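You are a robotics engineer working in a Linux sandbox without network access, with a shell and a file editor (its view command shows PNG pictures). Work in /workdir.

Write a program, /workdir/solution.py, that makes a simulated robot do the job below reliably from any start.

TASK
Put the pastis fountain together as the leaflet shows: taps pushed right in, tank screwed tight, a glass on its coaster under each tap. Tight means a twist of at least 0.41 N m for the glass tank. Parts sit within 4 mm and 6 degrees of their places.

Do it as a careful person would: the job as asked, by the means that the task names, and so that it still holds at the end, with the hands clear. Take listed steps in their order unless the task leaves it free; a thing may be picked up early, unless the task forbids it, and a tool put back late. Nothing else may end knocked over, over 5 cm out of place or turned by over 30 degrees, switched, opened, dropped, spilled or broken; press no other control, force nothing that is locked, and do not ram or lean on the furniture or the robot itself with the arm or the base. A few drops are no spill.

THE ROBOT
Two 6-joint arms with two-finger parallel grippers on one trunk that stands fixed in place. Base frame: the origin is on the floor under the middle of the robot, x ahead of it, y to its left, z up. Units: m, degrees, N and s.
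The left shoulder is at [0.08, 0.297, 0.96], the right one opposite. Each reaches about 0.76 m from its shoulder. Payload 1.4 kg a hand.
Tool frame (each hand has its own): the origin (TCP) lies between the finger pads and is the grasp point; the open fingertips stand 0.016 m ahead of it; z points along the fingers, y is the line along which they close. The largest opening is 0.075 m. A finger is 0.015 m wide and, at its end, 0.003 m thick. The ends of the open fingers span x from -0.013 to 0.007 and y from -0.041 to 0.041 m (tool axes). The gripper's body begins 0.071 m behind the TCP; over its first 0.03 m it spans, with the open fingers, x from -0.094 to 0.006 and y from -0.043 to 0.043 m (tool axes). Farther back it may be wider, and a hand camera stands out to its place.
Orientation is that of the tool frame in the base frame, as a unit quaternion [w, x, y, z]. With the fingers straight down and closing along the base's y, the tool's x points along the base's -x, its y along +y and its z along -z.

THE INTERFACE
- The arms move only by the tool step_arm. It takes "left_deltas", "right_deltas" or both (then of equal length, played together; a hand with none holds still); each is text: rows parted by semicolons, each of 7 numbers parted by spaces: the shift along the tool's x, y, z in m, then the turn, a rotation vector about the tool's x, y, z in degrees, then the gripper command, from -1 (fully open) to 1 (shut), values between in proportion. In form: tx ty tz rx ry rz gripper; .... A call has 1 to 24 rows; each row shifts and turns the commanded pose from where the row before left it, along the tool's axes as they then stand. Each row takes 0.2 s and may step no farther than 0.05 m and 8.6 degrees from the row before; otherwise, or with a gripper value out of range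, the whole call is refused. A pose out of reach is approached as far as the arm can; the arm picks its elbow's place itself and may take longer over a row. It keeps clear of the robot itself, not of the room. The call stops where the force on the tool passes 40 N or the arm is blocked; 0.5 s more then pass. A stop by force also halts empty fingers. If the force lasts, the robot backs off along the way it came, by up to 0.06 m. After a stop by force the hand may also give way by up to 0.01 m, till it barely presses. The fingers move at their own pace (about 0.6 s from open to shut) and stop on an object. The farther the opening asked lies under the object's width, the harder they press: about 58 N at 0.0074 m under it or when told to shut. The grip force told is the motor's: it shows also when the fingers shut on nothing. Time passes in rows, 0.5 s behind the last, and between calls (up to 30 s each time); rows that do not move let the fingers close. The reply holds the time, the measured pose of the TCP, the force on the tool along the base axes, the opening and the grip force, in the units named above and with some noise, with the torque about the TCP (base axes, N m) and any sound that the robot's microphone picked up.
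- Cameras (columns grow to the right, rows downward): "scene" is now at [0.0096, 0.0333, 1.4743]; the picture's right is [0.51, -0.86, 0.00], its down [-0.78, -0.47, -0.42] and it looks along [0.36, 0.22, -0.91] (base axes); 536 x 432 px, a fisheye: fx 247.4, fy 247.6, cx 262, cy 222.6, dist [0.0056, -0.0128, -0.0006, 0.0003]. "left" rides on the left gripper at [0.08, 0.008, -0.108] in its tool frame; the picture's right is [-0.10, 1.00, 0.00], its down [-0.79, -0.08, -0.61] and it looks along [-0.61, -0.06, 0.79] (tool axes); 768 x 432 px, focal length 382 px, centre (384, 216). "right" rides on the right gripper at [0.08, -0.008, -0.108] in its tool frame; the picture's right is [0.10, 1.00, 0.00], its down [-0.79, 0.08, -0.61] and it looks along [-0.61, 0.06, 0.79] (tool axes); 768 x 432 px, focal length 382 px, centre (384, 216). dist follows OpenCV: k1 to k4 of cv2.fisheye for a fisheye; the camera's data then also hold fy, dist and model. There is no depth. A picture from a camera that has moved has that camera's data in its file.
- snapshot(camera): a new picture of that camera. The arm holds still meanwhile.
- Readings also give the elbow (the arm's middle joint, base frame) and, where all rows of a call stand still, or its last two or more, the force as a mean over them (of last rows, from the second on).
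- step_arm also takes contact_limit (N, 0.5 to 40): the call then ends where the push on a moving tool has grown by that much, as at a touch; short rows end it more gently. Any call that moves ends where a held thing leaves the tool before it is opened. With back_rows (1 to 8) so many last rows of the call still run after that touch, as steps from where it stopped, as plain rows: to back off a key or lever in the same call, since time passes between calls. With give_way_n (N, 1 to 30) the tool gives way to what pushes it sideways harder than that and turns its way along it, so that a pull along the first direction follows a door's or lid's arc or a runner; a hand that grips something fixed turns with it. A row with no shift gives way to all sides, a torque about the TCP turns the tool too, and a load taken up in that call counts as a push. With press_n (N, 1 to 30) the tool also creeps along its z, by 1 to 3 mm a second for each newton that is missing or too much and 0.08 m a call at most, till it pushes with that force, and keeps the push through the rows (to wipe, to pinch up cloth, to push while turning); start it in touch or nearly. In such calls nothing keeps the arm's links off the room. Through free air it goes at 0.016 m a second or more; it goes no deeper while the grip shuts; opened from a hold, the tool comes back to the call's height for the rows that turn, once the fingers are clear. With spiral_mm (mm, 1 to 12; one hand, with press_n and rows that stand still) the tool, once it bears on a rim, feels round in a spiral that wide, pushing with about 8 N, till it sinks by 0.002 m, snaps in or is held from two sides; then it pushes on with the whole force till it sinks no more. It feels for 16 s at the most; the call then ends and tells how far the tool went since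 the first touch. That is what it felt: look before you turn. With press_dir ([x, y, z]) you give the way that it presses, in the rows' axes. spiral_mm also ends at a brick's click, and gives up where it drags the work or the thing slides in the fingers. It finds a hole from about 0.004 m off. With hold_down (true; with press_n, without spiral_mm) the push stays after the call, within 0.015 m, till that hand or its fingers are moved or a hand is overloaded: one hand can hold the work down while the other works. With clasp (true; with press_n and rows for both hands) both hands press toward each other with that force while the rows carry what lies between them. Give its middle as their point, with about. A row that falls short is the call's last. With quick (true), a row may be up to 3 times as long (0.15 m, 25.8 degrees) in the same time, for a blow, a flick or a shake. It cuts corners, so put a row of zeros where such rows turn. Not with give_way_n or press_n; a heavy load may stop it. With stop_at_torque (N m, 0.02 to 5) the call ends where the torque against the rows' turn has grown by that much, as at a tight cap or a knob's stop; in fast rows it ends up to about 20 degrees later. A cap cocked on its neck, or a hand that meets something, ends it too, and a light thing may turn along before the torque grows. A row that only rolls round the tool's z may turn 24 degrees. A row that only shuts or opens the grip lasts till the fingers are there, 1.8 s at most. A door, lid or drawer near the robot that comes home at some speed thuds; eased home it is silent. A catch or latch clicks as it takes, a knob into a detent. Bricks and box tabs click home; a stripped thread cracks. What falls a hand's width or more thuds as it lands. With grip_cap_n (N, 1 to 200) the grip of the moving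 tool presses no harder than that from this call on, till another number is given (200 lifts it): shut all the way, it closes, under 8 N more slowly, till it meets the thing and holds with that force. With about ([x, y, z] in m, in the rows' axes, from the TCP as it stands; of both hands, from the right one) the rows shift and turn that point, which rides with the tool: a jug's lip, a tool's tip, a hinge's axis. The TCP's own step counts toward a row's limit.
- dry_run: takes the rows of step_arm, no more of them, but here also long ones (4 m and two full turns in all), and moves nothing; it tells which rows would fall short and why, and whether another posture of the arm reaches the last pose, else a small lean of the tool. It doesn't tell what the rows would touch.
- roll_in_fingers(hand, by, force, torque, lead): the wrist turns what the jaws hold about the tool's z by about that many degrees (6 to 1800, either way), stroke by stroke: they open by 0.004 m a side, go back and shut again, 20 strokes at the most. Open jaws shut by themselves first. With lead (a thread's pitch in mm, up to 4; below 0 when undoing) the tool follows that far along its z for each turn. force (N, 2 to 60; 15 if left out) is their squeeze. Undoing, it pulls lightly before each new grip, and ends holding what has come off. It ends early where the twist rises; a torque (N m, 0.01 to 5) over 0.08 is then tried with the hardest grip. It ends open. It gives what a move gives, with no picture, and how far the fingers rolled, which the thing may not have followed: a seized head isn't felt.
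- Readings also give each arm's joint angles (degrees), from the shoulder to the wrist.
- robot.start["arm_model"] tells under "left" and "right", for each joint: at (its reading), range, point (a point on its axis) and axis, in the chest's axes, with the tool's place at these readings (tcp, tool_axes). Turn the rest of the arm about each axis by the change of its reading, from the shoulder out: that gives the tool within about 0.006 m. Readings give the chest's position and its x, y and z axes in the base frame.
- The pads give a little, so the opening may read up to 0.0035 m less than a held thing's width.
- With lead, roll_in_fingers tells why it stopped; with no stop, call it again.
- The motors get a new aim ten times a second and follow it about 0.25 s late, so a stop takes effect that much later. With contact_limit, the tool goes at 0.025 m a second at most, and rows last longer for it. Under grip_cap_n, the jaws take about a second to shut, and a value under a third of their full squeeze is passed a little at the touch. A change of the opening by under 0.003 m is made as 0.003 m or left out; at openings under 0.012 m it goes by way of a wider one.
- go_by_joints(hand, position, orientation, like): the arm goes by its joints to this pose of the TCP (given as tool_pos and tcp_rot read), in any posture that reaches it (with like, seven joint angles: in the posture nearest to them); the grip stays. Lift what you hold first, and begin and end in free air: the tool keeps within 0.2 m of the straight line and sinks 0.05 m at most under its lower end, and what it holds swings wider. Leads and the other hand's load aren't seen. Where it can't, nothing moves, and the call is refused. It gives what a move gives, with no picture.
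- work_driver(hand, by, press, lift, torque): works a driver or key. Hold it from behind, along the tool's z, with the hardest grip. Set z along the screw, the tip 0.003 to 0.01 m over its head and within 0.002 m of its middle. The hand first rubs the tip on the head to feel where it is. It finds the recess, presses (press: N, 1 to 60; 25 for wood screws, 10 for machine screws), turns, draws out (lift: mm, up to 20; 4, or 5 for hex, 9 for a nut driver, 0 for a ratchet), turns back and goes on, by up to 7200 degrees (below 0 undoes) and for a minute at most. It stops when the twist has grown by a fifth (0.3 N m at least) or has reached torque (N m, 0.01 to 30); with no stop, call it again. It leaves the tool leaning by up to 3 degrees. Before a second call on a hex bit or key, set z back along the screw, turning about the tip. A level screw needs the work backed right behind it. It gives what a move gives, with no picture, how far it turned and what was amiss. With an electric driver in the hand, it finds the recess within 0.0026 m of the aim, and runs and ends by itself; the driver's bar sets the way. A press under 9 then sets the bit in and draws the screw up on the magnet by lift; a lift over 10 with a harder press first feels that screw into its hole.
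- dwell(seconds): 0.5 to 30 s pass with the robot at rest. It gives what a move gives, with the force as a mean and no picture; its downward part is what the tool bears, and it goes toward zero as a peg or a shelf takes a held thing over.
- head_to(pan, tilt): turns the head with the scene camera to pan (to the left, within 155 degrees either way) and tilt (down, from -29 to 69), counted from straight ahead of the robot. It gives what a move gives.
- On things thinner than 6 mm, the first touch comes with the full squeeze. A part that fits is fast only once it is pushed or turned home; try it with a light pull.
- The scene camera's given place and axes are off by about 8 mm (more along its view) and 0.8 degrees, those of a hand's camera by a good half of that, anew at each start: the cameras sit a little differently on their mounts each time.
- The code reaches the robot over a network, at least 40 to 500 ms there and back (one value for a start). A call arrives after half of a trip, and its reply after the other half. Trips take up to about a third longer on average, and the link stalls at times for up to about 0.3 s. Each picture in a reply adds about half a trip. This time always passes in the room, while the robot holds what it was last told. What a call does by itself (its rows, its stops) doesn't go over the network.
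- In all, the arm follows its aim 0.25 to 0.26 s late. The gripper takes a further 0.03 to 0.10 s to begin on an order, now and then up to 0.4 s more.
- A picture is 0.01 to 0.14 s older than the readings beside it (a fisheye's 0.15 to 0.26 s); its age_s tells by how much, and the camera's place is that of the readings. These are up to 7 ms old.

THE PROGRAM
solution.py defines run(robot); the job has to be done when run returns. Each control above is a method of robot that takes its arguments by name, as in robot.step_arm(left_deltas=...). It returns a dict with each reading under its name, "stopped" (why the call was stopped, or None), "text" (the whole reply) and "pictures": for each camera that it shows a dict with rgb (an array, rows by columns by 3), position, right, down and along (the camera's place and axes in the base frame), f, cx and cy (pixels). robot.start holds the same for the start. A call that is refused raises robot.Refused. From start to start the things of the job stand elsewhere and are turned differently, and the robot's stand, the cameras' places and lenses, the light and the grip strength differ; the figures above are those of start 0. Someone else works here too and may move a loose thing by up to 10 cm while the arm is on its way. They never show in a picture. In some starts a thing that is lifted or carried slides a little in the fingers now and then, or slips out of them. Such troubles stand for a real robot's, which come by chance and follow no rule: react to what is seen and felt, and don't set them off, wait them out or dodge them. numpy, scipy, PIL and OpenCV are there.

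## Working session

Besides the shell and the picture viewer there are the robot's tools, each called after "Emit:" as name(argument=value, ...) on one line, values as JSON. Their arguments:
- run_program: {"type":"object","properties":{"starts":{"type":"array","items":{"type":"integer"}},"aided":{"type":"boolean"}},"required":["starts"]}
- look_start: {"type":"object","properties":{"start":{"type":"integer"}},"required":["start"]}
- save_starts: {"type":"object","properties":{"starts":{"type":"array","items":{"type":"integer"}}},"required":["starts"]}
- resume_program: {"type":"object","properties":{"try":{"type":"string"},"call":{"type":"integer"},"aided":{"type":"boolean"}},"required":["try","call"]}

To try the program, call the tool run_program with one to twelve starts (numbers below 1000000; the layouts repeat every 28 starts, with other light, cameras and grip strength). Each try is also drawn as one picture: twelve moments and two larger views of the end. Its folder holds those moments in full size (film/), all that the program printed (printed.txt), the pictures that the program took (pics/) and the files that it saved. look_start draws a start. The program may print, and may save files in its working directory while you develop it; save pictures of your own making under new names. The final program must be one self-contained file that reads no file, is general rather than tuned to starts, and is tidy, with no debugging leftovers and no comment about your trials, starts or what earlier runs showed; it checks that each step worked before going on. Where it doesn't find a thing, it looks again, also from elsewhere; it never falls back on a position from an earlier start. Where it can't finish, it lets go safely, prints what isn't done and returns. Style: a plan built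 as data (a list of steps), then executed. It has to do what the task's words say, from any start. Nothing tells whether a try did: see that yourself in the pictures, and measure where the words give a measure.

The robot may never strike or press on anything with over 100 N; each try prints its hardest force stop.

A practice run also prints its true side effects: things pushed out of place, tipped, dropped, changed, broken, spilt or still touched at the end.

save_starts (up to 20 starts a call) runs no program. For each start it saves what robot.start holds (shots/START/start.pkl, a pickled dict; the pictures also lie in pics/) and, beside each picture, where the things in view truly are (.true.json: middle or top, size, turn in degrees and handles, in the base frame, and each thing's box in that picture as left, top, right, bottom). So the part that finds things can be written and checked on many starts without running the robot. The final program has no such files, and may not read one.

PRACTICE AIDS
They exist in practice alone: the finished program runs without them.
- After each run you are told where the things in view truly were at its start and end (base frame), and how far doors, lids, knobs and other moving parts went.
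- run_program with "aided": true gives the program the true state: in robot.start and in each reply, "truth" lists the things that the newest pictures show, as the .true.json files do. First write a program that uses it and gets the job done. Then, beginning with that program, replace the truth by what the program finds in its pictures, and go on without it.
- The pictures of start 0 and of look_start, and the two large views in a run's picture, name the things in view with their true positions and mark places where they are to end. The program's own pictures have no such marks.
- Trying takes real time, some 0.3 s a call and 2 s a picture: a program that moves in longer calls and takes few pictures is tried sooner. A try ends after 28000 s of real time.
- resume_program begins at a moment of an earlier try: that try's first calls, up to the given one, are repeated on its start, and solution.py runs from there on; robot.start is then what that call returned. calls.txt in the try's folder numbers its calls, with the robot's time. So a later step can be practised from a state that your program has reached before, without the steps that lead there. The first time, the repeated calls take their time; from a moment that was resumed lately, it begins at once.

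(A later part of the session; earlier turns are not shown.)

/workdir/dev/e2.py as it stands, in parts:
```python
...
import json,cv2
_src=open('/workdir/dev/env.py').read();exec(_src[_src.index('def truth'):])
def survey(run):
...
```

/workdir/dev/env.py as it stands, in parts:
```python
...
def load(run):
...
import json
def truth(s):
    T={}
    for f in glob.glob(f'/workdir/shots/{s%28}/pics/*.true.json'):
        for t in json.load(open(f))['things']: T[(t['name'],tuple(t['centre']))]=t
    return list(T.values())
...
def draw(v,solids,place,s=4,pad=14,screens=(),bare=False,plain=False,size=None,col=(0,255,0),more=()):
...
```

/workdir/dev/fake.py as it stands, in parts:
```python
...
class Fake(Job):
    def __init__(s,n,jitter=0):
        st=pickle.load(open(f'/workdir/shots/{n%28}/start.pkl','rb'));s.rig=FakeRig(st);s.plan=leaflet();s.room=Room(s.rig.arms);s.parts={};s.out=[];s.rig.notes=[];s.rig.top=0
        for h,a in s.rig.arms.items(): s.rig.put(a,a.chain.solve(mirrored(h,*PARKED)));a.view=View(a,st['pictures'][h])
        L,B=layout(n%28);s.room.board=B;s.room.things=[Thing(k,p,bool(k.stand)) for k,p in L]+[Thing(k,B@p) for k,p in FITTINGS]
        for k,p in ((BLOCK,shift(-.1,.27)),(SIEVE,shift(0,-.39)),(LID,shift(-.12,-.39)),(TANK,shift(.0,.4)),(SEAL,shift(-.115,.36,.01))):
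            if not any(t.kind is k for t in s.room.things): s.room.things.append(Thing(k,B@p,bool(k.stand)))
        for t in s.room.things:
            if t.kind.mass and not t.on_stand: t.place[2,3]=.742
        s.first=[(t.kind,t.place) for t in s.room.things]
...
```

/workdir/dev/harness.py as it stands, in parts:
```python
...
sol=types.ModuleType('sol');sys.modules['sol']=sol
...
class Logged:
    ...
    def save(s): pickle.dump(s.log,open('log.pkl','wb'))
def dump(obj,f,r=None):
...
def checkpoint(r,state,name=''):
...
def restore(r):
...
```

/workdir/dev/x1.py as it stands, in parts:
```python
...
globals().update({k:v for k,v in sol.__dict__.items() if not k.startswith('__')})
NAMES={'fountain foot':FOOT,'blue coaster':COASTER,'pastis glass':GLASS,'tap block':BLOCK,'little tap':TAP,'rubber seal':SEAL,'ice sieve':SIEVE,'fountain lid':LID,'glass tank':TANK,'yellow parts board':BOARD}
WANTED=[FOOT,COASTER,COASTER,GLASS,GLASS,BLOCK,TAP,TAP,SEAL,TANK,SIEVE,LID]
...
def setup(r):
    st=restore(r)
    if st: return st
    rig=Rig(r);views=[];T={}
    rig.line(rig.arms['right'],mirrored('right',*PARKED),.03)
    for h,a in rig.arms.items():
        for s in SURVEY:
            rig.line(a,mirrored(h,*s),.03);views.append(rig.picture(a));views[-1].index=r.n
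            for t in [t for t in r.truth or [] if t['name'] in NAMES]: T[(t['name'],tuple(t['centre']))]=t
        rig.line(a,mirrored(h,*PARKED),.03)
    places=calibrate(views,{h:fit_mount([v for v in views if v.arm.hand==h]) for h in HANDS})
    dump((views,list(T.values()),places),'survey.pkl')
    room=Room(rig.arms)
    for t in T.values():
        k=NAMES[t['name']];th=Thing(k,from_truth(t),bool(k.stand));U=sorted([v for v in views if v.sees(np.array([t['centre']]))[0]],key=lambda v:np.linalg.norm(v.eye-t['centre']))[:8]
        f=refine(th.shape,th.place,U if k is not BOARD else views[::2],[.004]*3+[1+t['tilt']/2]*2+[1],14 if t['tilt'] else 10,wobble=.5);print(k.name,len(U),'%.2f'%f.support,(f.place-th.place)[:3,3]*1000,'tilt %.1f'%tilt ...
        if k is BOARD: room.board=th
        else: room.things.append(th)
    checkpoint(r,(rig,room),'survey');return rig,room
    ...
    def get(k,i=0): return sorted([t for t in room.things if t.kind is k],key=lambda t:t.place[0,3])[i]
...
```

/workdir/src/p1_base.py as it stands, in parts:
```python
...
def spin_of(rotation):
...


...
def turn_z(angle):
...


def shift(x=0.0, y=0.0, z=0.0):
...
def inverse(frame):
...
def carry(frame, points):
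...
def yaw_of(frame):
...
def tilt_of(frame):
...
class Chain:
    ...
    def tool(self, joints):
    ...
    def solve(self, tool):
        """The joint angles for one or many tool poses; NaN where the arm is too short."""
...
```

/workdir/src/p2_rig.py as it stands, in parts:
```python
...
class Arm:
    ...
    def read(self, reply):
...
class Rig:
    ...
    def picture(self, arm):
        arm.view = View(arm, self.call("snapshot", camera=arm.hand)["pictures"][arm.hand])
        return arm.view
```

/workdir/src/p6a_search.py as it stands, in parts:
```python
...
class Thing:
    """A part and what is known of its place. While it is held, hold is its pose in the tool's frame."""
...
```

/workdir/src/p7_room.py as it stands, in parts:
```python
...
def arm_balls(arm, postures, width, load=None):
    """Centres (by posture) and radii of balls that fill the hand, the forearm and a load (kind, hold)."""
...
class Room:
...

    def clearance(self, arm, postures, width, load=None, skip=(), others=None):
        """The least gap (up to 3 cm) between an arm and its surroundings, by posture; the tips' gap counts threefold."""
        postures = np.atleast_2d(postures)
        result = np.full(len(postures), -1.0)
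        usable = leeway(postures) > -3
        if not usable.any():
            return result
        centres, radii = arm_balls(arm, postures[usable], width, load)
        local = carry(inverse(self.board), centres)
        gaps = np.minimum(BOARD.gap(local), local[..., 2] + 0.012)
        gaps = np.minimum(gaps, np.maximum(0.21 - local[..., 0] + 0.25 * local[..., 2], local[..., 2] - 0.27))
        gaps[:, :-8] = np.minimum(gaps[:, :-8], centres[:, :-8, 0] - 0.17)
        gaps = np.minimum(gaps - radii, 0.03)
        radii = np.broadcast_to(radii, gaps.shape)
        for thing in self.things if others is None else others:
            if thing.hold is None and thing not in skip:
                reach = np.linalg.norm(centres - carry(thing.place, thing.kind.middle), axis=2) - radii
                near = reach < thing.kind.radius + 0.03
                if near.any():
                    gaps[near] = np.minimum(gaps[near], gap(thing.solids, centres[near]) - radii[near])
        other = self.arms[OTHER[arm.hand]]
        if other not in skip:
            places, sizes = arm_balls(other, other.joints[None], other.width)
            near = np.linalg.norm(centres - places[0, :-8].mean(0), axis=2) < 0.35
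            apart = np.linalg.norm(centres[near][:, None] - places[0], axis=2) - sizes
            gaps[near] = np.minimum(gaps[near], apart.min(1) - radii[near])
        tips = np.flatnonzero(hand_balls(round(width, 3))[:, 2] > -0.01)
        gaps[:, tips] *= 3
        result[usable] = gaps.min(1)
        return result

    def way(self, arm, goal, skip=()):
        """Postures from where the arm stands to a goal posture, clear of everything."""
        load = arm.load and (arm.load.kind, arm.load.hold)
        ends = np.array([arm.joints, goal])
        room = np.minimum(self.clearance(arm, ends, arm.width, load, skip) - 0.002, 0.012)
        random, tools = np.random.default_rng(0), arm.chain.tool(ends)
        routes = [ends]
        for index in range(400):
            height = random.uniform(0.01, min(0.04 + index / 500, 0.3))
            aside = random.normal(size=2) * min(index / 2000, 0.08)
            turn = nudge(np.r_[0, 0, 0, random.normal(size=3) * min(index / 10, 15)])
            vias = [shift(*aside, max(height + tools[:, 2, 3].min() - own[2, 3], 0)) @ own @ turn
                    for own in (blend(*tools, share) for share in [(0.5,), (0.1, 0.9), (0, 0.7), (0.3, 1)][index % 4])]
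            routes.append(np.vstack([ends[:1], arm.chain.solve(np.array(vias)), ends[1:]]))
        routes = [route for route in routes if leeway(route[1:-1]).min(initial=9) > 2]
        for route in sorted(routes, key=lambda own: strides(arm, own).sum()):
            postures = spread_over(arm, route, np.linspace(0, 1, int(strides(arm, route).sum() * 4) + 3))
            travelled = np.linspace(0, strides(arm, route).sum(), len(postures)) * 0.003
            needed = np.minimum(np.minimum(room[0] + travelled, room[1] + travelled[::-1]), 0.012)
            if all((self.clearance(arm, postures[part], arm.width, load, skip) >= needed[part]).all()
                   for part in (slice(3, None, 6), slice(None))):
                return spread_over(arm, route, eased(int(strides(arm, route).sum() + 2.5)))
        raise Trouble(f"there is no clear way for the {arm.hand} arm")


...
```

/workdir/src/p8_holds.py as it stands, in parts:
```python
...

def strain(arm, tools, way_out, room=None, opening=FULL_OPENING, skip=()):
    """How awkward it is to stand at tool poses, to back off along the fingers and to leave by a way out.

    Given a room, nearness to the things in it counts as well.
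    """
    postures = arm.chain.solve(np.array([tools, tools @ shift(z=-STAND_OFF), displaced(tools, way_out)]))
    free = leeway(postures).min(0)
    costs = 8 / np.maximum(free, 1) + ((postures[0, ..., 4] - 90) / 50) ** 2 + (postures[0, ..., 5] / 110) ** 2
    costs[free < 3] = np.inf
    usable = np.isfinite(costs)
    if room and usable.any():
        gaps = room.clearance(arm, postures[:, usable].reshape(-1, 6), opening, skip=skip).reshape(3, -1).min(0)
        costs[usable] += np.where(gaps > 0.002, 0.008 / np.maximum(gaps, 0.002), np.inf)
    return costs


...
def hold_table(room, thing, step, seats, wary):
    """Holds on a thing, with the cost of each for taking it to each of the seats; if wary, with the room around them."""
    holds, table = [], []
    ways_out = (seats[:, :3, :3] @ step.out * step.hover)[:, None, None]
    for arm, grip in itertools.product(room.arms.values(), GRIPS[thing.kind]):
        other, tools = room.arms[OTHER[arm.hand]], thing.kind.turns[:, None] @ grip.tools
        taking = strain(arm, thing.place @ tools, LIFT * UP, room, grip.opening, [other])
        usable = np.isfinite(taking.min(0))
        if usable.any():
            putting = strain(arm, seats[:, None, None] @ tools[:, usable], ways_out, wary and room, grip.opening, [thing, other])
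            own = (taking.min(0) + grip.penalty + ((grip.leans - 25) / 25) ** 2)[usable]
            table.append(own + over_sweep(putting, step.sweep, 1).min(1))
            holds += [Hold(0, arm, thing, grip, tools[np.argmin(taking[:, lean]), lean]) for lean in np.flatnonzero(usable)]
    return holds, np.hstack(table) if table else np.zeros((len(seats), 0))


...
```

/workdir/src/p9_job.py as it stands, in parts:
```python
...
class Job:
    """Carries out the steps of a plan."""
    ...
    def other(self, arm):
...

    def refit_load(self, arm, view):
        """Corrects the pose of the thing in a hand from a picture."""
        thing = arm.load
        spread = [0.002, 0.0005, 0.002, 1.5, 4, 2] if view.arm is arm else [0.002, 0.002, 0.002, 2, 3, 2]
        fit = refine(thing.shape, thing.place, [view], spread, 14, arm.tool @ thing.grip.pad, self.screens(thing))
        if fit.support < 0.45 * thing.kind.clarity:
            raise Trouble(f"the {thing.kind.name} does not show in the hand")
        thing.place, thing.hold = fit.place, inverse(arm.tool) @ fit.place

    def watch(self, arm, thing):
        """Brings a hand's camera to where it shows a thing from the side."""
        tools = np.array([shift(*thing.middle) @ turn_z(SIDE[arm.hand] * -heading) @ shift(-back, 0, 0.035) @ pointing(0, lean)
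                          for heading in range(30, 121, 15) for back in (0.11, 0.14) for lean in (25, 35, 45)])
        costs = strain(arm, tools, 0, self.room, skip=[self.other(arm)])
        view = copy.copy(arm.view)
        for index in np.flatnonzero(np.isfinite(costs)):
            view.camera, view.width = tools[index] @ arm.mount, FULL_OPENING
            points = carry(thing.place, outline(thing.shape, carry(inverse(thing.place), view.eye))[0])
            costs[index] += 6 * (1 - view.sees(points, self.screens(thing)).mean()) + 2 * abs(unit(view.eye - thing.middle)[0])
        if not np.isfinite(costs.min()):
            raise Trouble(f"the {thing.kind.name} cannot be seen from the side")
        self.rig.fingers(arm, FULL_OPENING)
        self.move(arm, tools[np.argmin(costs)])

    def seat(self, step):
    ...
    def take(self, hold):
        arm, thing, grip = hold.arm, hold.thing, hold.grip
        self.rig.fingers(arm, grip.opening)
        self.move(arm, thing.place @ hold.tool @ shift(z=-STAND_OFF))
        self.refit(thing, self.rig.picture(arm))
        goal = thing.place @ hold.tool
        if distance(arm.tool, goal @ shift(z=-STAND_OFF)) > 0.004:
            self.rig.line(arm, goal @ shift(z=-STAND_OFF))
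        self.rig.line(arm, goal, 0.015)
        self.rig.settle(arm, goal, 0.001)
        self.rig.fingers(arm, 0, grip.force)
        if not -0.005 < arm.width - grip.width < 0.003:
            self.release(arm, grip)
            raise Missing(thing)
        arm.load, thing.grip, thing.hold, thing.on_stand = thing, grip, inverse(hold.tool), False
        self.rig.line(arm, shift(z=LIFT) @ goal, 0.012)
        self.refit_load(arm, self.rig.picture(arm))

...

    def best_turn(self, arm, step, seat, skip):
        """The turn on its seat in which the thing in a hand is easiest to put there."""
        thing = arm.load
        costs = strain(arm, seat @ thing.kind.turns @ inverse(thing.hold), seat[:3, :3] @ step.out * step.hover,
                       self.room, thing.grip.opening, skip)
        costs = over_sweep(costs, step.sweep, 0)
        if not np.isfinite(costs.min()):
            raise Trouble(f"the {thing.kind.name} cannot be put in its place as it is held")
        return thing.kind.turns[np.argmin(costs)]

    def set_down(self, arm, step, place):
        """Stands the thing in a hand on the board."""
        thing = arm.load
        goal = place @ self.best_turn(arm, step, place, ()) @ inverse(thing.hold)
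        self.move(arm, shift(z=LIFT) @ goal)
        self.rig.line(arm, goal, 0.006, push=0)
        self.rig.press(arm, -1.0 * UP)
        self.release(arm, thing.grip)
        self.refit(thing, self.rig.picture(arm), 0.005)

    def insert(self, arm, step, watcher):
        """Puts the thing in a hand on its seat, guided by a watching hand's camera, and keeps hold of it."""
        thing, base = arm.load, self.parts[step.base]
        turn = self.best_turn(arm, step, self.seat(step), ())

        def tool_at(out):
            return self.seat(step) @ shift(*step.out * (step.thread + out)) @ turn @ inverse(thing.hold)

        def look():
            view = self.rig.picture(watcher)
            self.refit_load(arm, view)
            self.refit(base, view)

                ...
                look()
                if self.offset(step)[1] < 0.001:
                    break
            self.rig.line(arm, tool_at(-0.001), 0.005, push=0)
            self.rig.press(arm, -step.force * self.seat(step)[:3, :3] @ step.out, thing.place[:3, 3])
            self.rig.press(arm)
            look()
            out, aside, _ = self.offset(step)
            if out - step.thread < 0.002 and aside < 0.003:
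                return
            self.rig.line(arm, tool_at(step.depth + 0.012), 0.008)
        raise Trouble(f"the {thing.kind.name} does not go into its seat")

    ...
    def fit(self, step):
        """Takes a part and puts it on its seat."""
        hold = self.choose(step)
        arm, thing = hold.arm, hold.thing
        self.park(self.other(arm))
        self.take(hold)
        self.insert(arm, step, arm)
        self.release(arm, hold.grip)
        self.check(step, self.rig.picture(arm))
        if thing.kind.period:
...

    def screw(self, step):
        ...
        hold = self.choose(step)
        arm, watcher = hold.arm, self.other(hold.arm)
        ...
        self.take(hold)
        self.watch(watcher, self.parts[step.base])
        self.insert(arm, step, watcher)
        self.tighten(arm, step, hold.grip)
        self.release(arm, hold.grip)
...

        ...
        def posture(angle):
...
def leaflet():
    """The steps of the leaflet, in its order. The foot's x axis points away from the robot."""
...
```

```bash
cd /workdir && python3 - <<'E'
s=open('src/p7_room.py').read()
s=s.replace('''    def clearance(self, arm, postures, width, load=None, skip=(), others=None):
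        """The least gap (up to 3 cm) between an arm and its surroundings, by posture; the tips' gap counts threefold."""
''','''    def clearance(self, arm, postures, width, load=None, skip=None, beside=None):
        """The least gap (up to 3 cm) between an arm and its surroundings, by posture; the tips' gap counts threefold.

        skip is a thing to leave out; beside lists the postures of the other arm, if not the one that it stands in.
        """
''')
s=s.replace("for thing in self.things if others is None else others:\n            if thing.hold is None and thing not in skip:","for thing in self.things:\n            if thing.hold is None and thing is not skip:")
s=s.replace('''        if other not in skip:
            places, sizes = arm_balls(other, other.joints[None], other.width)
''','''        for posture in [other.joints] if beside is None else beside:
            places, sizes = arm_balls(other, posture[None], other.width)
''')
s=s.replace("def way(self, arm, goal, skip=()):","def way(self, arm, goal):").replace("arm.width, load, skip)","arm.width, load)")
open('src/p7_room.py','w').write(s)
s=open('src/p8_holds.py').read()
s=s.replace("opening=FULL_OPENING, skip=()):","opening=FULL_OPENING, skip=None, beside=()):").replace("opening, skip=skip)","opening, None, skip, beside)")
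s=s.replace("other, tools = room.arms[OTHER[arm.hand]], thing.kind.turns[:, None] @ grip.tools","tools = thing.kind.turns[:, None] @ grip.tools")
s=s.replace("grip.opening, [other])","grip.opening)").replace("grip.opening, [thing, other])","grip.opening, thing)")
open('src/p8_holds.py','w').write(s)
s=open('src/p9_job.py').read()
s=s.replace('''    def watch(self, arm, thing):
        """Brings a hand's camera to where it shows a thing from the side."""''','''    def watch(self, arm, thing, beside=()):
        """Brings a hand's camera to where it shows a thing from the side, clear of some postures of the other arm."""''')
s=s.replace("for heading in range(30, 121, 15)","for heading in range(0, 136, 15)")
s=s.replace("self.room, skip=[self.other(arm)])","self.room, beside=beside)")
s=s.replace("def best_turn(self, arm, step, seat, skip):","def best_turn(self, arm, step, seat):").replace("thing.grip.opening, skip)","thing.grip.opening)").replace("best_turn(arm, step, place, ())","best_turn(arm, step, place)")
s=s.replace('''    def insert(self, arm, step, watcher):
        """Puts the thing in a hand on its seat, guided by a watching hand's camera, and keeps hold of it."""
        thing, base = arm.load, self.parts[step.base]
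        turn = self.best_turn(arm, step, self.seat(step), ())
''','''    def insert(self, arm, step):
        """Puts the thing in a hand on its seat and keeps hold of it. Returns the hand whose camera watched."""
        thing, base, watcher = arm.load, self.parts[step.base], arm
        turn = self.best_turn(arm, step, self.seat(step))
        if step.sweep:
            watcher = self.other(arm)
            sweep = [self.seat(step) @ turn @ turn_z(-share * step.sweep) @ inverse(thing.hold) for share in (0, 0.5, 1)]
            self.watch(watcher, base, arm.chain.solve(np.array(sweep)))
''')
s=s.replace("aside < 0.003:\n                return\n","aside < 0.003:\n                return watcher\n")
s=s.replace("self.insert(arm, step, arm)","self.insert(arm, step)")
s=s.replace("        self.watch(watcher, self.parts[step.base])\n        self.insert(arm, step, watcher)\n","        self.insert(arm, step)\n")
open('src/p9_job.py','w').write(s)
s=open('dev/fake.py').read()
s=s.replace("        for t in s.room.things:\n            if t.kind.mass and","        if sum(t.kind is GLASS for t in s.room.things)<2: s.room.things.append(Thing(GLASS,B@shift(0.0,.21)))\n        for t in s.room.things:\n            if t.kind.mass and")
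open('dev/fake.py','w').write(s)
E
cat > dev/live.py <<'E'
"""Runs src on the robot with logging, overlays and checkpoints."""
from x1 import *
import cv2,contextlib
_src=open('/workdir/dev/env.py').read();exec(_src[_src.index('def truth'):])
S=types.SimpleNamespace(r=None,log=None,job=None,t0=time.time(),true={},busy=False)
def log(*a): print(S.r.n if S.r else '',*a,file=S.log,flush=True)
def fmt(x,n=1): return '['+' '.join('%.*f'%(n,v) for v in x)+']'
def wrapm(cls,name):
    def deco(f):
        old=getattr(cls,name);setattr(cls,name,lambda s,*a,**k:f(old,s,*a,**k))
    return deco
_refine=sol.refine
def refine_(solids,guess,views,spread,reach=8,pivot=None,screens=(),*a,**k):
    f=_refine(solids,guess,views,spread,reach,pivot,screens,*a,**k);S.fit=f
    if S.busy:
        p=(guess if pivot is None else pivot)[:3,3];D=f.place@inverse(guess)
        log('  ',S.busy,'%.2f n%d'%(f.support,f.points),fmt((carry(D,p)-p)*1000),fmt(spin_of(D)),'sd',fmt(np.sqrt(np.diag(f.covariance))*[1e3,1e3,1e3,1,1,1]))
        try: os.makedirs('fit',exist_ok=True);cv2.imwrite('fit/%03d_%s.jpg'%(S.r.n,S.busy.replace(' ','_')),draw(views[-1],solids,f.place,size=330,screens=screens)[::-1,::-1])
        except Exception as e: log('draw',e)
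    return f
sol.refine=refine_
@wrapm(Job,'refit')
def _(old,s,t,*a,**k):
    S.busy='refit '+t.kind.name
    try: return old(s,t,*a,**k)
    finally: S.busy=False
@wrapm(Job,'refit_load')
def _(old,s,arm,*a,**k):
    S.busy='held '+arm.load.kind.name
    try: return old(s,arm,*a,**k)
    finally: S.busy=False
@wrapm(Job,'offset')
def _(old,s,step):
    o=old(s,step);log('   offset out %.1f aside %.1f turn %.1f'%(o[0]*1000,o[1]*1000,o[2]),true_offset(s,step));return o
def true_of(t):
    T=[x for x in S.r.truth or [] if NAMES.get(x['name']) is t.kind]
    if T:
        x=min(T,key=lambda x:np.linalg.norm(x['centre']-t.middle))
        if np.linalg.norm(x['centre']-t.middle)<.03: return x
def true_offset(s,step):
    a,b=true_of(s.parts[step]),true_of(s.parts[step.base])
    if not(a and b): return ''
    P=s.parts[step.base].place;P=turn_z(b['yaw']+180*round((yaw_of(P)-b['yaw'])/180))
    want=carry(P@step.seat,step.kind.middle)-carry(P,step.base.kind.middle)
    return 'true '+fmt((np.array(a['centre'])-b['centre']-want)*1000)+' tilt %s/%s'%(a['tilt'],b['tilt'])
@wrapm(Rig,'call')
def _(old,s,name,**k):
    r=old(s,name,**k)
    if r.get('stopped') or r.get('sound'): log('  !!',r.get('stopped'),r.get('sound'))
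    if name=='snapshot':
        for x in r.get('truth') or []:
            if x['name'] in NAMES:
                L=S.true.setdefault(x['name'],[]);c=np.array(x['centre'])
                if not any(np.linalg.norm(c-o)<.008 for o in L):
                    L.append(c)
                    if S.job.room.board is not None and not any(t.kind is NAMES[x['name']] and np.linalg.norm(t.middle-c)<.012 for t in S.job.room.things) and x['name']!='yellow parts board': log('  ?? truth',x['name'],x['centre'],x['yaw'],x['tilt'])
    return r
@wrapm(Rig,'fingers')
def _(old,s,arm,opening,*a):
    old(s,arm,opening,*a)
    if opening==0 and not getattr(S,'quiet',0): log('   shut w %.1f %.0fN'%(arm.width*1000,s.reply[arm.hand+'_finger_force']))
@wrapm(Rig,'settle')
def _(old,s,arm,goal,tolerance=.0006,point=(0,0,0),**k):
    n=S.r.n;old(s,arm,goal,tolerance,point,**k);log('   settle %d'%(S.r.n-n),fmt((carry(arm.tool,point)-carry(goal,point))*1000),fmt(spin_of(arm.tool@inverse(goal))))
@wrapm(Arm,'twist')
def _(old,s,*a):
    t=old(s,*a);S.tw.append(-t);return t
@wrapm(Job,'tighten')
def _(old,s,*a):
    S.tw=[];S.quiet=1
    try: return old(s,*a)
    finally: S.quiet=0;log('   twist',len(S.tw),' '.join('%.0f'%(100*t) for t in S.tw))
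@wrapm(Job,'take')
def _(old,s,h):
    log('  take',h.thing.kind.name,h.arm.hand,'grip',GRIPS[h.thing.kind].index(h.grip),'lean %.0f'%(180-tilt_of(h.tool)),fmt(h.thing.middle,3),'tilt %.0f'%tilt_of(h.thing.place));return old(s,h)
@wrapm(Job,'survey')
def _(old,s):
    if s.room.board is not None: return
    old(s);log('surveyed',' | '.join('%s %s'%(t.kind.name,'%.0f'%(1000*min(np.linalg.norm(c-t.middle) for n,L in S.true.items() if NAMES[n] is t.kind for c in L)) if S.true else fmt(t.middle,3)) for t in s.room.things if t.kind.mass));ck(s,'survey')
_cal=sol.calibrate
def calibrate_(views,*a):
    try: return _cal(views,*a)
    finally:
        if os.environ.get('KEEP',S.keep): dump((views,S.true,None),'survey.pkl')
sol.calibrate=calibrate_;S.keep=False
def ck(s,name):
    with contextlib.redirect_stdout(S.log): checkpoint(S.r,(s.rig,s.room,{k.name:v for k,v in s.parts.items()},S.done,S.true),name)
@wrapm(Job,'perform')
def _(old,s,step):
    if step.name in S.done: return
    log('STEP',step.name,'clock %.0f real %.0f'%(S.r.last['clock'],time.time()-S.t0));old(s,step);S.done.append(step.name);ck(s,step.name)
    if step.name==S.until: raise SystemExit
def go(robot,until=None,keep=False,hook=None):
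    S.r=r=Logged(robot);S.log=open('log.txt','w');S.done=[];S.until=until;S.keep=keep
    S.job=job=Job(r,leaflet());st=restore(r)
    if st:
        job.rig,job.room,parts,S.done,S.true=st;job.parts={k:parts[k.name] for k in job.plan if k.name in parts}
    try:
        if hook: hook(job)
        else: job.run()
    except SystemExit: pass
    except Exception: traceback.print_exc(file=S.log);print(traceback.format_exc()[-300:])
    finally: print('done:',S.done[-1:],'calls',r.n,'real %.0f'%(time.time()-S.t0));r.save();S.log.flush()
E
cat > solution.py <<'E'
import sys;sys.path.insert(0,'/workdir/dev')
import live
def run(robot): live.go(robot,keep=True)
E
cd dev && export OMP_NUM_THREADS=1 && (timeout 550 python3 fake.py "[6,10,14]" > /tmp/a.txt 2>&1 & timeout 550 python3 fake.py "[15,18,23,26,27]" > /tmp/b.txt 2>&1; wait; cat /tmp/a.txt /tmp/b.txt); python3 -c "import live"
```

```text
6 19s 787 foL20 (0.43 0.07 10 top-0) coL10 coR30 glL20 glR30 blL30 taL28/2 taR20/3 seL30 taL30 siR38 liR38  
10 22s 817 foL20/1 (0.43 0.08 19 top32) coL10 coR30 glL20 glR30 blL20 taL28/2 taR20/3 seL20 taL30 siR38 liL38  
14 17s 795 foL45 (0.46 -0.00 -20 top33) coR20 coL30 glR30 glL30 blL20/1 taR28 taR20/3 seL30 taL38 siR38 liR38  
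15 12s 818 foL38/1 (0.47 -0.00 -10 top66) coR20 coL30 glR30 glL30 blL30/1 taR44 taR20/3 seL30 taL38 siR38 liR38  
18 19s 801 foR30/1 (0.50 -0.04 -31 top30) coR20 coL30 glR30 glL20 blL30/1 taR36 taR28/3 seL30 taL45 siR38 liR38  
23 18s 838 foL30/1 (0.50 0.03 19 top62) coL20 coR30 glL30 glR30 blL30 taL52/2 taR20/3 seL30 taL38 siR45 liL38  
26 18s 726 foL20 (0.42 0.12 -19 top32) coL10 coL30 glL30 glL30 blL20/1 taR36 taL20 seL20 taL30 siL45 liR45  
27 16s 621 (0.54 0.23 65 top-0) coL10 coL10 glL20 glL30 blL30 taL28/2 taL28 seL30 taL38 siL38 liL38  
```

Emit:
run_program(starts=[4,1], aided=true)

```text
start 4: the program ran to its end; ended at 462 s after 346 calls; force stops 0; side effects: fountain tank is still touched; picture: runs/019_start4/film.png
truly, at the start (base frame, m): fountain foot middle [0.502, 0.121, 0.811], turned -1.0 degrees; blue coaster middle [0.355, 0.297, 0.749], turned -34.0 degrees; blue coaster middle [0.354, -0.006, 0.749], turned -134.0 degrees; pastis glass middle [0.512, 0.292, 0.779], turned -18.0 degrees; pastis glass middle [0.502, -0.007, 0.779], turned -90.0 degrees; tap block middle [0.465, 0.606, 0.762], turned -38.0 degrees; little tap middle [0.402, -0.11, 0.771], turned -90.0 degrees; little tap middle [0.482, -0.11, 0.771], turned -90.0 degrees; rubber seal middle [0.402, 0.535, 0.754], turned -90.0 degrees; fountain lid middle [0.336, -0.264, 0.758], turned -6.0 degrees; glass tank middle [0.507, 0.485, 0.792], turned -90.0 degrees; yellow parts board middle [0.517, 0.175, 0.749], turned -90.0 degrees
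truly, at the end (base frame, m): fountain foot middle [0.502, 0.121, 0.811], turned -1.0 degrees; blue coaster middle [0.431, 0.122, 0.767], turned -35.0 degrees; blue coaster middle [0.573, 0.12, 0.767], turned -120.0 degrees; pastis glass middle [0.576, 0.119, 0.801], turned -19.0 degrees; pastis glass middle [0.433, 0.122, 0.801], turned -76.0 degrees; tap block middle [0.502, 0.121, 0.884], turned 176.0 degrees; little tap middle [0.458, 0.124, 0.88], turned 176.0 degrees; little tap middle [0.546, 0.119, 0.88], turned -3.0 degrees; rubber seal middle [0.502, 0.121, 0.894], turned -139.0 degrees; ice sieve middle [0.545, -0.28, 0.759], turned 1.0 degrees; fountain lid middle [0.336, -0.265, 0.758], turned -6.0 degrees; glass tank middle [0.502, 0.122, 0.953], turned -103.0 degrees; yellow parts board middle [0.517, 0.175, 0.749], turned -90.0 degrees; pastis fountain leaflet middle [0.797, 0.201, 0.863], turned -89.0 degrees
follow(arm, way, arm.lead_for(way[-1], -step.force * UP, -snug * twist * UP, axis[:3, 3]))
                                                                      ^^^^^
TypeError: The numpy boolean negative, the `-` operator, is not supported, use the `~` operator or the logical_not function instead.

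done: ['seal'] calls 346 real 933

start 1: the program ran to its end; ended at 323 s after 176 calls; force stops 0; side effects: fountain coaster1 is still touched; picture: runs/019_start1/film.png
truly, at the start (base frame, m): fountain foot middle [0.534, 0.138, 0.811], turned -90.0 degrees; blue coaster middle [0.427, 0.35, 0.749], turned -94.0 degrees; blue coaster middle [0.42, -0.009, 0.749], turned -2.0 degrees; pastis glass middle [0.532, 0.351, 0.779], turned 49.0 degrees; pastis glass middle [0.533, -0.044, 0.779], turned -90.0 degrees; tap block middle [0.44, 0.448, 0.762], turned -171.0 degrees; little tap middle [0.433, -0.146, 0.771], turned -90.0 degrees; little tap middle [0.513, -0.147, 0.771], turned -90.0 degrees; rubber seal middle [0.437, 0.499, 0.754], turned -90.0 degrees; ice sieve middle [0.523, -0.322, 0.757], turned 73.0 degrees; fountain lid middle [0.426, -0.281, 0.763], turned -66.0 degrees; glass tank middle [0.573, 0.5, 0.792], turned 126.0 degrees; yellow parts board middle [0.549, 0.138, 0.749], turned -90.0 degrees
truly, at the end (base frame, m): fountain foot middle [0.454, 0.135, 0.81], turned -160.0 degrees; blue coaster middle [0.522, 0.16, 0.767], turned -104.0 degrees; blue coaster middle [0.391, 0.111, 0.776], turned -11.0 degrees; pastis glass middle [0.532, 0.351, 0.779], turned 49.0 degrees; pastis glass middle [0.533, -0.044, 0.779], turned -90.0 degrees; tap block middle [0.44, 0.448, 0.762], turned -171.0 degrees; rubber seal middle [0.437, 0.499, 0.754], turned -90.0 degrees; ice sieve middle [0.523, -0.322, 0.757], turned 73.0 degrees; glass tank middle [0.573, 0.5, 0.792], turned 126.0 degrees; yellow parts board middle [0.549, 0.138, 0.749], turned -90.0 degrees
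~~~~~~~~~^^^^^^^^^^^^
  File "/workdir/src/p9_job.py", line 235, in fit
    self.insert(arm, step)
    ~~~~~~~~~~~^^^^^^^^^^^
  File "/workdir/src/p9_job.py", line 193, in insert
    raise Trouble(f"the {thing.kind.name} does not go into its seat")
sol.Trouble: the coaster does not go into its seat

done: ['far coaster'] calls 176 real 625
```

```bash
cd /workdir && cut -c1-190 runs/019_start4/log.txt | head -190
```

```text
62 surveyed block 3 | coaster 4 | tap 3 | foot 2 | seal 5 | tap 4 | sieve 3 | coaster 4 | lid 5 | tank 2 | glass 3 | glass 3
CHECKPOINT survey call 63
63 STEP foot clock 126 real 239
CHECKPOINT foot call 63
63 STEP far coaster clock 126 real 246
64   take coaster left grip 0 lean 20 [0.352 -0.005 0.752] tilt 1
67    refit coaster 0.71 n308 [1.9 -4.5 -0.1] [-0.3 -0.4 0.0] sd [0.2 0.3 0.3 0.3 0.3 2.0]
71    settle 2 [0.2 0.3 0.1] [0.0 -0.3 -0.0]
72    shut w 57.2 16N
74    held coaster 0.58 n304 [1.3 -0.9 1.0] [-0.4 -0.2 0.0] sd [0.2 0.1 0.3 0.7 0.2 1.8]
76    held coaster 0.61 n304 [-0.1 0.0 0.1] [0.0 0.2 0.0] sd [0.2 0.1 0.3 0.7 0.2 1.8]
76    refit foot 0.43 n525 [1.6 1.0 2.8] [-0.1 -0.2 0.4] sd [0.1 0.1 0.1 0.1 0.0 0.1]
83    settle 6 [1.4 -0.2 1.5] [0.1 -0.1 0.2]
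84    held coaster 0.61 n303 [-0.1 0.1 0.1] [0.0 0.1 0.0] sd [0.2 0.1 0.3 0.7 0.2 1.8]
84    refit foot 0.42 n488 [0.8 -1.7 0.6] [0.3 -0.6 0.2] sd [0.1 0.1 0.1 0.1 0.1 0.1]
84    offset out 7.2 aside 1.0 turn 0.6 true [0.0 1.3 9.5] tilt 0/0
90    settle 6 [-0.2 0.6 0.6] [0.0 0.4 0.2]
91    held coaster 0.60 n303 [-0.0 0.0 0.0] [0.0 0.0 -0.0] sd [0.2 0.1 0.3 0.7 0.2 1.8]
91    refit foot 0.44 n484 [-0.7 -1.1 0.3] [-0.2 -0.1 -0.3] sd [0.1 0.1 0.1 0.1 0.1 0.1]
91    offset out 7.3 aside 2.2 turn 0.6 true [0.0 2.3 9.5] tilt 0/0
92    settle 1 [-0.1 0.3 0.1] [0.3 0.4 -0.0]
93    held coaster 0.61 n303 [-0.1 0.1 0.1] [0.0 0.0 0.0] sd [0.2 0.1 0.3 0.7 0.2 1.8]
93    refit foot 0.43 n487 [-0.6 -0.8 -0.3] [0.1 0.0 -0.2] sd [0.1 0.1 0.1 0.1 0.1 0.1]
93    offset out 7.5 aside 1.4 turn 0.5 true [0.0 1.3 9.5] tilt 0/0
97    held coaster 0.63 n302 [-0.1 0.1 0.1] [0.3 0.4 -0.0] sd [0.2 0.1 0.3 0.7 0.2 1.8]
97    refit foot 0.47 n468 [-0.0 0.6 1.1] [0.4 0.7 -0.3] sd [0.1 0.1 0.1 0.1 0.1 0.1]
97    offset out 0.3 aside 0.3 turn 0.4 true [-1.0 0.3 2.5] tilt 0/0
100    refit foot 0.52 n641 [0.5 2.3 -0.9] [-0.8 -0.2 0.3] sd [0.1 0.1 0.1 0.1 0.0 0.1]
100    refit coaster 0.77 n312 [0.8 2.1 -0.1] [-0.3 0.2 0.0] sd [0.3 0.2 0.3 0.3 0.2 2.0]
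100    offset out 0.8 aside 0.2 turn 0.3 true [-1.0 0.3 2.5] tilt 0/0
CHECKPOINT far coaster call 101
101 STEP near coaster clock 178 real 347
101   take coaster left grip 0 lean 30 [0.353 0.298 0.752] tilt 1
104    refit coaster 0.74 n291 [4.6 0.1 -1.3] [0.3 -0.6 -0.0] sd [0.4 0.2 0.3 0.2 0.2 2.0]
107    settle 1 [0.3 0.3 0.5] [-0.1 -0.1 0.2]
108    shut w 56.0 16N
110    held coaster 0.65 n283 [0.5 0.1 -1.1] [-0.2 -0.1 0.0] sd [0.2 0.1 0.4 0.9 0.2 1.6]
112    held coaster 0.53 n283 [0.6 -0.2 -0.3] [-0.0 -0.2 -0.0] sd [0.2 0.1 0.4 0.9 0.2 1.6]
112    refit foot 0.54 n470 [2.6 -3.0 -2.0] [1.2 0.5 -0.2] sd [0.1 0.1 0.2 0.1 0.1 0.1]
119    settle 6 [-0.3 0.4 0.0] [0.1 0.0 -0.0]
120    held coaster 0.56 n283 [-0.7 0.3 0.4] [0.2 0.2 -0.0] sd [0.2 0.1 0.4 0.9 0.2 1.6]
120    refit foot 0.55 n502 [-0.1 -0.9 0.7] [0.1 -0.2 -0.1] sd [0.1 0.1 0.2 0.1 0.1 0.1]
120    offset out 7.0 aside 1.7 turn 0.4 true [-0.0 1.7 9.5] tilt 1/0
123    settle 3 [-0.0 -0.1 0.1] [-0.0 -0.0 0.0]
124    held coaster 0.58 n283 [-0.2 0.1 0.1] [-0.0 0.0 0.0] sd [0.2 0.1 0.4 0.9 0.2 1.6]
124    refit foot 0.55 n503 [-0.1 -0.1 -0.3] [0.1 0.0 0.0] sd [0.1 0.1 0.2 0.1 0.1 0.1]
124    offset out 7.5 aside 0.1 turn 0.1 true [1.0 0.7 10.5] tilt 1/0
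128    held coaster 0.62 n288 [-1.6 0.5 0.8] [0.0 -0.4 -0.0] sd [0.2 0.1 0.3 0.9 0.2 1.6]
128    refit foot 0.53 n499 [0.3 0.3 -0.2] [-0.2 0.0 0.1] sd [0.1 0.1 0.2 0.1 0.1 0.1]
128    offset out 1.0 aside 1.5 turn 0.5 true [1.0 -0.3 3.5] tilt 1/0
131    refit foot 0.53 n559 [0.0 0.9 0.7] [-0.2 0.2 -0.0] sd [0.1 0.1 0.2 0.1 0.1 0.1]
131    refit coaster 0.67 n265 [0.7 0.5 -0.0] [-0.9 -0.0 0.0] sd [0.4 0.2 0.3 0.2 0.2 2.0]
131    offset out 0.1 aside 0.9 turn 0.9 true [1.0 -0.3 2.5] tilt 0/0
CHECKPOINT near coaster call 132
132 STEP far glass clock 213 real 425
132   take glass left grip 0 lean 30 [0.511 0.293 0.781] tilt 1
135    refit glass 0.37 n598 [2.4 1.0 -0.1] [0.1 -0.2 -0.0] sd [0.2 0.1 0.2 0.1 0.1 2.0]
138    settle 2 [-0.3 -0.7 0.5] [-0.1 -0.3 -0.1]
139    shut w 53.8 14N
141    held glass 0.43 n572 [1.9 0.4 0.4] [0.1 -0.2 -0.0] sd [0.1 0.1 0.2 0.9 0.1 1.6]
143    held glass 0.57 n444 [-0.9 0.0 0.4] [-0.1 0.2 0.0] sd [0.2 0.1 0.3 0.9 0.1 1.6]
143    refit coaster 0.55 n51 [-1.1 -1.1 -0.4] [-0.0 0.0 0.0] sd [1.5 0.3 1.6 0.7 0.7 2.0]
150    settle 6 [-0.4 0.2 0.2] [0.0 -0.0 0.1]
151    held glass 0.47 n285 [-0.1 -0.1 0.1] [-0.1 -0.1 0.0] sd [0.2 0.1 0.3 0.9 0.2 1.6]
151    refit coaster 0.55 n139 [0.1 0.5 0.6] [0.2 0.2 -0.0] sd [0.4 0.1 0.5 0.5 0.6 2.0]
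151    offset out 14.7 aside 0.7 turn 0.4 true [0.0 -1.0 14.0] tilt 0/0
155    held glass 0.39 n173 [0.3 0.0 -0.1] [-0.2 -0.2 0.1] sd [0.5 0.2 0.6 0.9 0.4 1.6]
155    refit coaster 0.57 n152 [0.4 -0.4 -0.7] [0.0 -0.0 -0.0] sd [0.4 0.1 0.4 0.5 0.4 2.0]
155    offset out 0.4 aside 2.3 turn 0.6 true [3.0 -1.0 0.0] tilt 0/0
158    refit coaster 0.56 n172 [-0.3 0.1 0.5] [-0.2 0.3 0.0] sd [0.4 0.1 0.5 0.4 0.6 2.0]
158    refit glass 0.39 n328 [-0.8 0.4 0.8] [0.1 0.1 -0.0] sd [0.4 0.1 0.2 0.2 0.3 2.0]
158    offset out 0.7 aside 1.7 turn 0.6 true [3.0 -1.0 0.0] tilt 0/0
CHECKPOINT far glass call 159
159 STEP near glass clock 243 real 489
159   take glass left grip 0 lean 30 [0.500 -0.006 0.781] tilt 1
162    refit glass 0.35 n610 [2.2 -2.7 2.6] [-0.3 -0.8 0.0] sd [0.2 0.1 0.2 0.1 0.1 2.0]
165    settle 1 [-0.1 0.1 0.4] [-0.2 -0.5 0.1]
166    shut w 55.1 16N
168    held glass 0.41 n590 [0.6 -0.2 0.1] [0.2 0.3 0.0] sd [0.1 0.1 0.2 0.9 0.1 1.6]
170    held glass 0.49 n591 [-0.6 0.3 0.3] [-0.1 0.1 0.0] sd [0.1 0.1 0.2 0.9 0.1 1.6]
170    refit coaster 0.47 n184 [0.7 2.2 0.0] [-0.1 0.0 0.0] sd [0.5 0.2 0.5 0.5 0.6 2.0]
172    settle 1 [-0.3 0.0 0.1] [-0.2 -0.2 -0.0]
173    held glass 0.49 n591 [0.0 -0.0 0.0] [-0.0 -0.0 0.0] sd [0.1 0.1 0.2 0.9 0.1 1.6]
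173    refit coaster 0.53 n243 [-0.4 -0.1 -0.7] [-0.0 0.3 0.0] sd [0.3 0.1 0.4 0.4 0.4 2.0]
173    offset out 15.8 aside 0.1 turn 0.5 true [0.0 0.0 15.0] tilt 0/0
177    held glass 0.50 n570 [-0.2 0.1 0.1] [0.2 0.2 -0.0] sd [0.1 0.1 0.2 0.9 0.1 1.6]
177    refit coaster 0.52 n287 [-0.5 -1.6 0.4] [-0.1 -0.1 0.0] sd [0.3 0.1 0.3 0.3 0.3 2.0]
177    offset out 0.8 aside 1.1 turn 0.1 true [2.0 0.0 0.0] tilt 0/0
180    refit coaster 0.50 n235 [-0.4 0.1 0.1] [0.1 0.2 -0.0] sd [0.4 0.2 0.4 0.4 0.4 2.0]
180    refit glass 0.48 n598 [-0.3 0.0 0.3] [0.2 0.2 -0.0] sd [0.2 0.1 0.2 0.1 0.1 2.0]
180    offset out 0.9 aside 1.0 turn 0.1 true [2.0 0.0 0.0] tilt 0/0
CHECKPOINT near glass call 181
181 STEP tap block clock 269 real 544
181   take block left grip 0 lean 30 [0.465 0.608 0.765] tilt 1
184    refit block 0.67 n260 [-0.6 3.0 -0.1] [0.2 0.1 0.3] sd [0.3 0.3 0.3 0.3 0.3 0.6]
189    settle 3 [0.4 -0.1 0.6] [0.1 -0.2 -0.1]
190    shut w 56.0 33N
192    held block 0.65 n240 [-0.4 -0.0 -0.0] [0.3 -0.0 -0.0] sd [0.2 0.1 0.3 0.6 0.3 0.5]
195    held block 0.61 n241 [0.1 -0.1 0.0] [-0.4 -0.3 0.2] sd [0.2 0.1 0.3 0.6 0.3 0.5]
195    refit foot 0.70 n229 [-4.5 0.4 0.3] [-1.1 -0.3 0.1] sd [0.2 0.6 0.6 0.1 0.1 0.2]
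202    settle 6 [1.0 -0.9 0.3] [-0.1 -0.2 -0.2]
203    held block 0.62 n241 [0.0 0.1 0.1] [-0.2 -0.0 -0.1] sd [0.2 0.1 0.3 0.6 0.3 0.5]
203    refit foot 0.75 n280 [0.6 1.2 -0.1] [-0.0 -0.1 0.0] sd [0.1 0.5 0.5 0.1 0.1 0.1]
203    offset out 22.4 aside 2.2 turn 0.4 true [1.0 -2.0 23.5] tilt 0/0
204    settle 1 [0.0 -0.5 -0.1] [-0.2 0.1 -0.0]
205    held block 0.62 n241 [-0.0 0.0 -0.0] [0.2 0.1 -0.1] sd [0.2 0.1 0.3 0.6 0.3 0.5]
205    refit foot 0.75 n274 [0.7 1.3 0.5] [0.1 -0.1 0.2] sd [0.1 0.6 0.5 0.1 0.1 0.1]
205    offset out 21.4 aside 1.8 turn 0.4 true [0.0 -1.0 22.5] tilt 0/0
211    settle 6 [-1.3 -0.3 -1.0] [0.1 0.5 -0.1]
212    held block 0.62 n242 [-0.0 0.0 0.0] [-0.1 -0.0 -0.1] sd [0.2 0.1 0.3 0.6 0.3 0.5]
212    refit foot 0.72 n275 [-0.4 -0.7 0.2] [-0.0 0.0 -0.1] sd [0.1 0.5 0.5 0.1 0.1 0.1]
212    offset out 20.8 aside 0.9 turn 0.5 true [-1.0 1.0 21.5] tilt 1/0
216    held block 0.62 n241 [0.0 -0.1 -0.1] [0.1 -0.1 0.3] sd [0.2 0.1 0.3 0.6 0.3 0.5]
216    refit foot 0.67 n256 [0.3 0.4 -1.0] [0.2 0.2 -0.0] sd [0.1 0.4 0.3 0.1 0.1 0.1]
216    offset out 0.2 aside 0.4 turn 0.5 true [0.0 0.0 0.5] tilt 0/0
219    refit foot 0.69 n206 [-0.2 -0.4 0.1] [-0.0 -0.1 -0.1] sd [0.1 0.5 0.5 0.1 0.1 0.1]
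219    refit block 0.61 n259 [-0.3 -0.2 0.0] [-0.0 0.1 -0.3] sd [0.1 0.4 0.3 0.3 0.4 0.6]
219    offset out 0.1 aside 0.6 turn 0.2 true [0.0 0.0 0.5] tilt 0/0
CHECKPOINT tap block call 220
220 STEP far tap clock 314 real 654
220   take tap left grip 2 lean 36 [0.480 -0.110 0.772] tilt 0
223    refit tap 0.46 n374 [2.3 -1.6 3.4] [-0.7 -0.5 0.1] sd [0.1 0.6 0.4 0.5 0.3 0.2]
230    settle 6 [-2.8 2.4 -4.2] [0.6 0.8 0.0]
231    shut w 25.1 55N
233    held tap 0.23 n250 [0.4 -1.2 3.7] [-5.0 -0.0 0.4] sd [0.5 0.2 0.7 0.6 0.9 0.4]
235    held tap 0.52 n249 [3.2 -0.4 1.4] [0.9 4.0 -1.1] sd [0.3 0.1 0.5 0.5 0.5 0.3]
235    refit block 0.62 n99 [0.6 1.0 1.3] [0.1 0.8 0.4] sd [0.3 0.1 0.3 0.3 0.2 0.3]
238    settle 2 [0.0 -0.0 0.2] [0.1 0.3 -0.0]
239    held tap 0.54 n162 [-0.1 0.1 0.1] [-0.1 1.1 -0.1] sd [0.5 0.2 0.7 0.6 0.8 0.5]
239    refit block 0.59 n170 [-0.7 -2.2 -1.0] [0.2 -0.7 -0.0] sd [0.2 0.1 0.2 0.3 0.3 0.3]
239    offset out 22.1 aside 2.5 turn 2.2 true [21.8 2.8 0.6] tilt 2/0
245    settle 6 [0.5 0.0 -0.6] [0.5 1.1 0.2]
246    held tap 0.55 n156 [-0.3 -0.0 0.1] [-0.2 0.5 0.0] sd [0.5 0.2 0.8 0.7 0.8 0.5]
246    refit block 0.58 n177 [0.5 0.5 0.2] [-0.1 -0.1 -0.2] sd [0.2 0.1 0.2 0.3 0.3 0.3]
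246    offset out 21.6 aside 0.6 turn 1.8 true [21.8 -0.2 -1.4] tilt 1/0
250    held tap 0.46 n85 [0.4 -0.1 -0.0] [-0.4 2.3 0.2] sd [0.9 0.3 1.2 1.3 1.7 1.1]
250    refit block 0.61 n219 [0.1 -0.3 -0.5] [0.1 -0.2 -0.1] sd [0.2 0.1 0.1 0.3 0.3 0.2]
250    offset out -0.3 aside 0.8 turn 2.2 true [-0.2 0.8 -0.4] tilt 2/0
253    refit block 0.64 n206 [-0.6 -0.4 -0.2] [-0.0 0.2 0.1] sd [0.4 0.1 0.3 0.4 0.4 0.3]
253    refit tap 0.36 n146 [-1.5 -0.1 -0.3] [0.2 0.0 0.1] sd [1.1 0.2 0.6 0.5 0.7 1.3]
253    offset out -1.3 aside 0.8 turn 2.0 true [-0.2 0.8 -1.4] tilt 2/0
CHECKPOINT far tap call 254
254 STEP near tap clock 351 real 724
254   take tap left grip 0 lean 28 [0.399 -0.109 0.774] tilt 1
257    refit tap 0.54 n430 [0.3 -2.2 3.2] [-0.1 0.8 -0.1] sd [0.4 0.1 0.4 0.2 0.5 0.3]
262    settle 4 [-0.2 0.1 0.4] [0.3 0.2 0.1]
263    shut w 5.1 55N
265    held tap 0.48 n251 [2.2 0.2 2.1] [0.4 -0.1 0.8] sd [0.3 0.1 0.5 0.3 0.5 0.3]
267    held tap 0.50 n247 [0.2 -0.2 -0.3] [-0.4 0.3 -0.4] sd [0.3 0.1 0.5 0.3 0.5 0.3]
267    refit block 0.67 n324 [1.2 1.0 -0.8] [-0.2 0.2 -0.3] sd [0.1 0.2 0.2 0.3 0.2 0.3]
274    settle 6 [-0.4 -0.0 0.3] [-0.1 -0.2 0.1]
275    held tap 0.53 n248 [0.0 -0.0 -0.0] [-0.1 0.0 -0.1] sd [0.3 0.1 0.4 0.3 0.5 0.3]
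275    refit block 0.63 n322 [-0.5 -0.4 -0.2] [0.0 0.2 -0.0] sd [0.1 0.2 0.2 0.3 0.2 0.3]
275    offset out 21.8 aside 0.4 turn 0.4 true [-21.8 0.2 -0.4] tilt 1/0
279    held tap 0.52 n187 [-0.1 0.1 0.1] [-0.4 -0.1 -0.4] sd [0.4 0.1 0.7 0.4 0.6 0.5]
279    refit block 0.56 n288 [0.4 -0.5 0.4] [-0.2 0.0 0.1] sd [0.1 0.3 0.2 0.3 0.2 0.4]
279    offset out 0.1 aside 1.4 turn 0.5 true [0.2 0.2 -0.4] tilt 0/0
282    refit block 0.58 n283 [-0.1 0.6 -0.0] [-0.0 -0.3 0.1] sd [0.1 0.4 0.3 0.3 0.3 0.4]
282    refit tap 0.44 n257 [-0.8 -0.1 -1.7] [0.0 -1.8 -0.5] sd [0.1 0.6 0.6 0.5 0.3 0.5]
282    offset out 0.6 aside 0.6 turn 2.0 true [0.2 0.2 -1.4] tilt 2/0
CHECKPOINT near tap call 283
283 STEP seal clock 385 real 789
283   take seal left grip 0 lean 30 [0.401 0.536 0.758] tilt 0
286    refit seal 0.70 n190 [1.4 2.6 -1.1] [0.3 0.7 -0.0] sd [0.7 0.4 0.5 0.5 0.4 2.0]
294    settle 6 [-0.6 -0.8 -0.8] [-0.2 0.2 0.0]
295    shut w 36.9 3N
297    held seal 0.73 n135 [1.2 1.0 1.1] [0.7 0.0 -0.2] sd [0.6 0.1 1.0 1.0 0.5 1.6]
299    held seal 0.66 n135 [0.2 -0.0 -0.2] [-0.0 -0.0 0.0] sd [0.6 0.2 1.0 1.0 0.5 1.6]
299    refit block 0.59 n253 [-0.5 -1.5 0.1] [0.3 0.0 -0.5] sd [0.5 0.2 0.4 0.3 0.3 0.2]
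306    settle 6 [0.4 -0.1 1.2] [0.1 -0.2 -0.0]
307    held seal 0.69 n135 [0.2 -0.1 -0.1] [0.0 0.0 -0.0] sd [0.6 0.2 1.0 1.0 0.5 1.6]
307    refit block 0.58 n217 [0.9 0.4 0.1] [0.3 -0.0 -0.3] sd [0.4 0.2 0.4 0.3 0.4 0.2]
307    offset out 19.0 aside 0.5 turn 0.2 true [-1.0 -0.0 19.5] tilt 0/0
311    held seal 0.75 n94 [-0.3 0.3 0.1] [0.4 0.2 -0.0] sd [0.6 0.2 1.0 1.0 0.6 1.6]
311    refit block 0.64 n159 [0.5 1.3 0.1] [-0.2 -0.6 0.3] sd [0.4 0.2 0.3 0.3 0.4 0.3]
311    offset out -0.3 aside 0.8 turn 0.6 true [-0.0 -0.0 0.5] tilt 0/0
314    refit block 0.58 n156 [-0.8 -1.4 -0.1] [0.0 -0.0 -0.1] sd [0.6 0.2 0.5 0.3 0.5 0.3]
314    refit seal 0.69 n113 [-1.5 -1.2 0.2] [-0.2 -0.2 -0.0] sd [0.8 0.3 0.5 0.5 0.5 2.0]
314    offset out -0.0 aside 0.2 turn 0.4 true [-0.0 -0.0 -0.5] tilt 0/0
CHECKPOINT seal call 315
315 STEP tank clock 423 real 854
315   take tank left grip 0 lean 38 [0.506 0.485 0.794] tilt 1
318    refit tank 0.59 n436 [1.3 1.9 0.8] [0.2 -0.7 -0.0] sd [0.3 0.1 0.2 0.1 0.1 2.0]
320    settle 1 [0.0 0.4 0.7] [0.2 -0.4 -0.0]
321    shut w 56.4 28N
323    held tank 0.51 n462 [0.1 0.3 -1.4] [-0.3 -1.9 0.2] sd [0.1 0.1 0.2 1.1 0.1 1.4]
327    held tank 0.50 n197 [-0.8 1.6 0.2] [1.4 -0.4 0.0] sd [0.3 0.8 0.3 1.2 0.4 1.7]
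327    refit block 0.59 n124 [-0.7 3.5 1.0] [0.3 0.2 -0.5] sd [0.3 1.4 0.5 0.6 0.5 1.4]
331    settle 3 [0.2 -0.4 0.1] [0.0 0.3 -0.0]
332    held tank 0.55 n226 [-0.5 -2.7 -0.3] [-0.0 0.4 0.0] sd [0.2 0.7 0.2 1.2 0.3 1.6]
```

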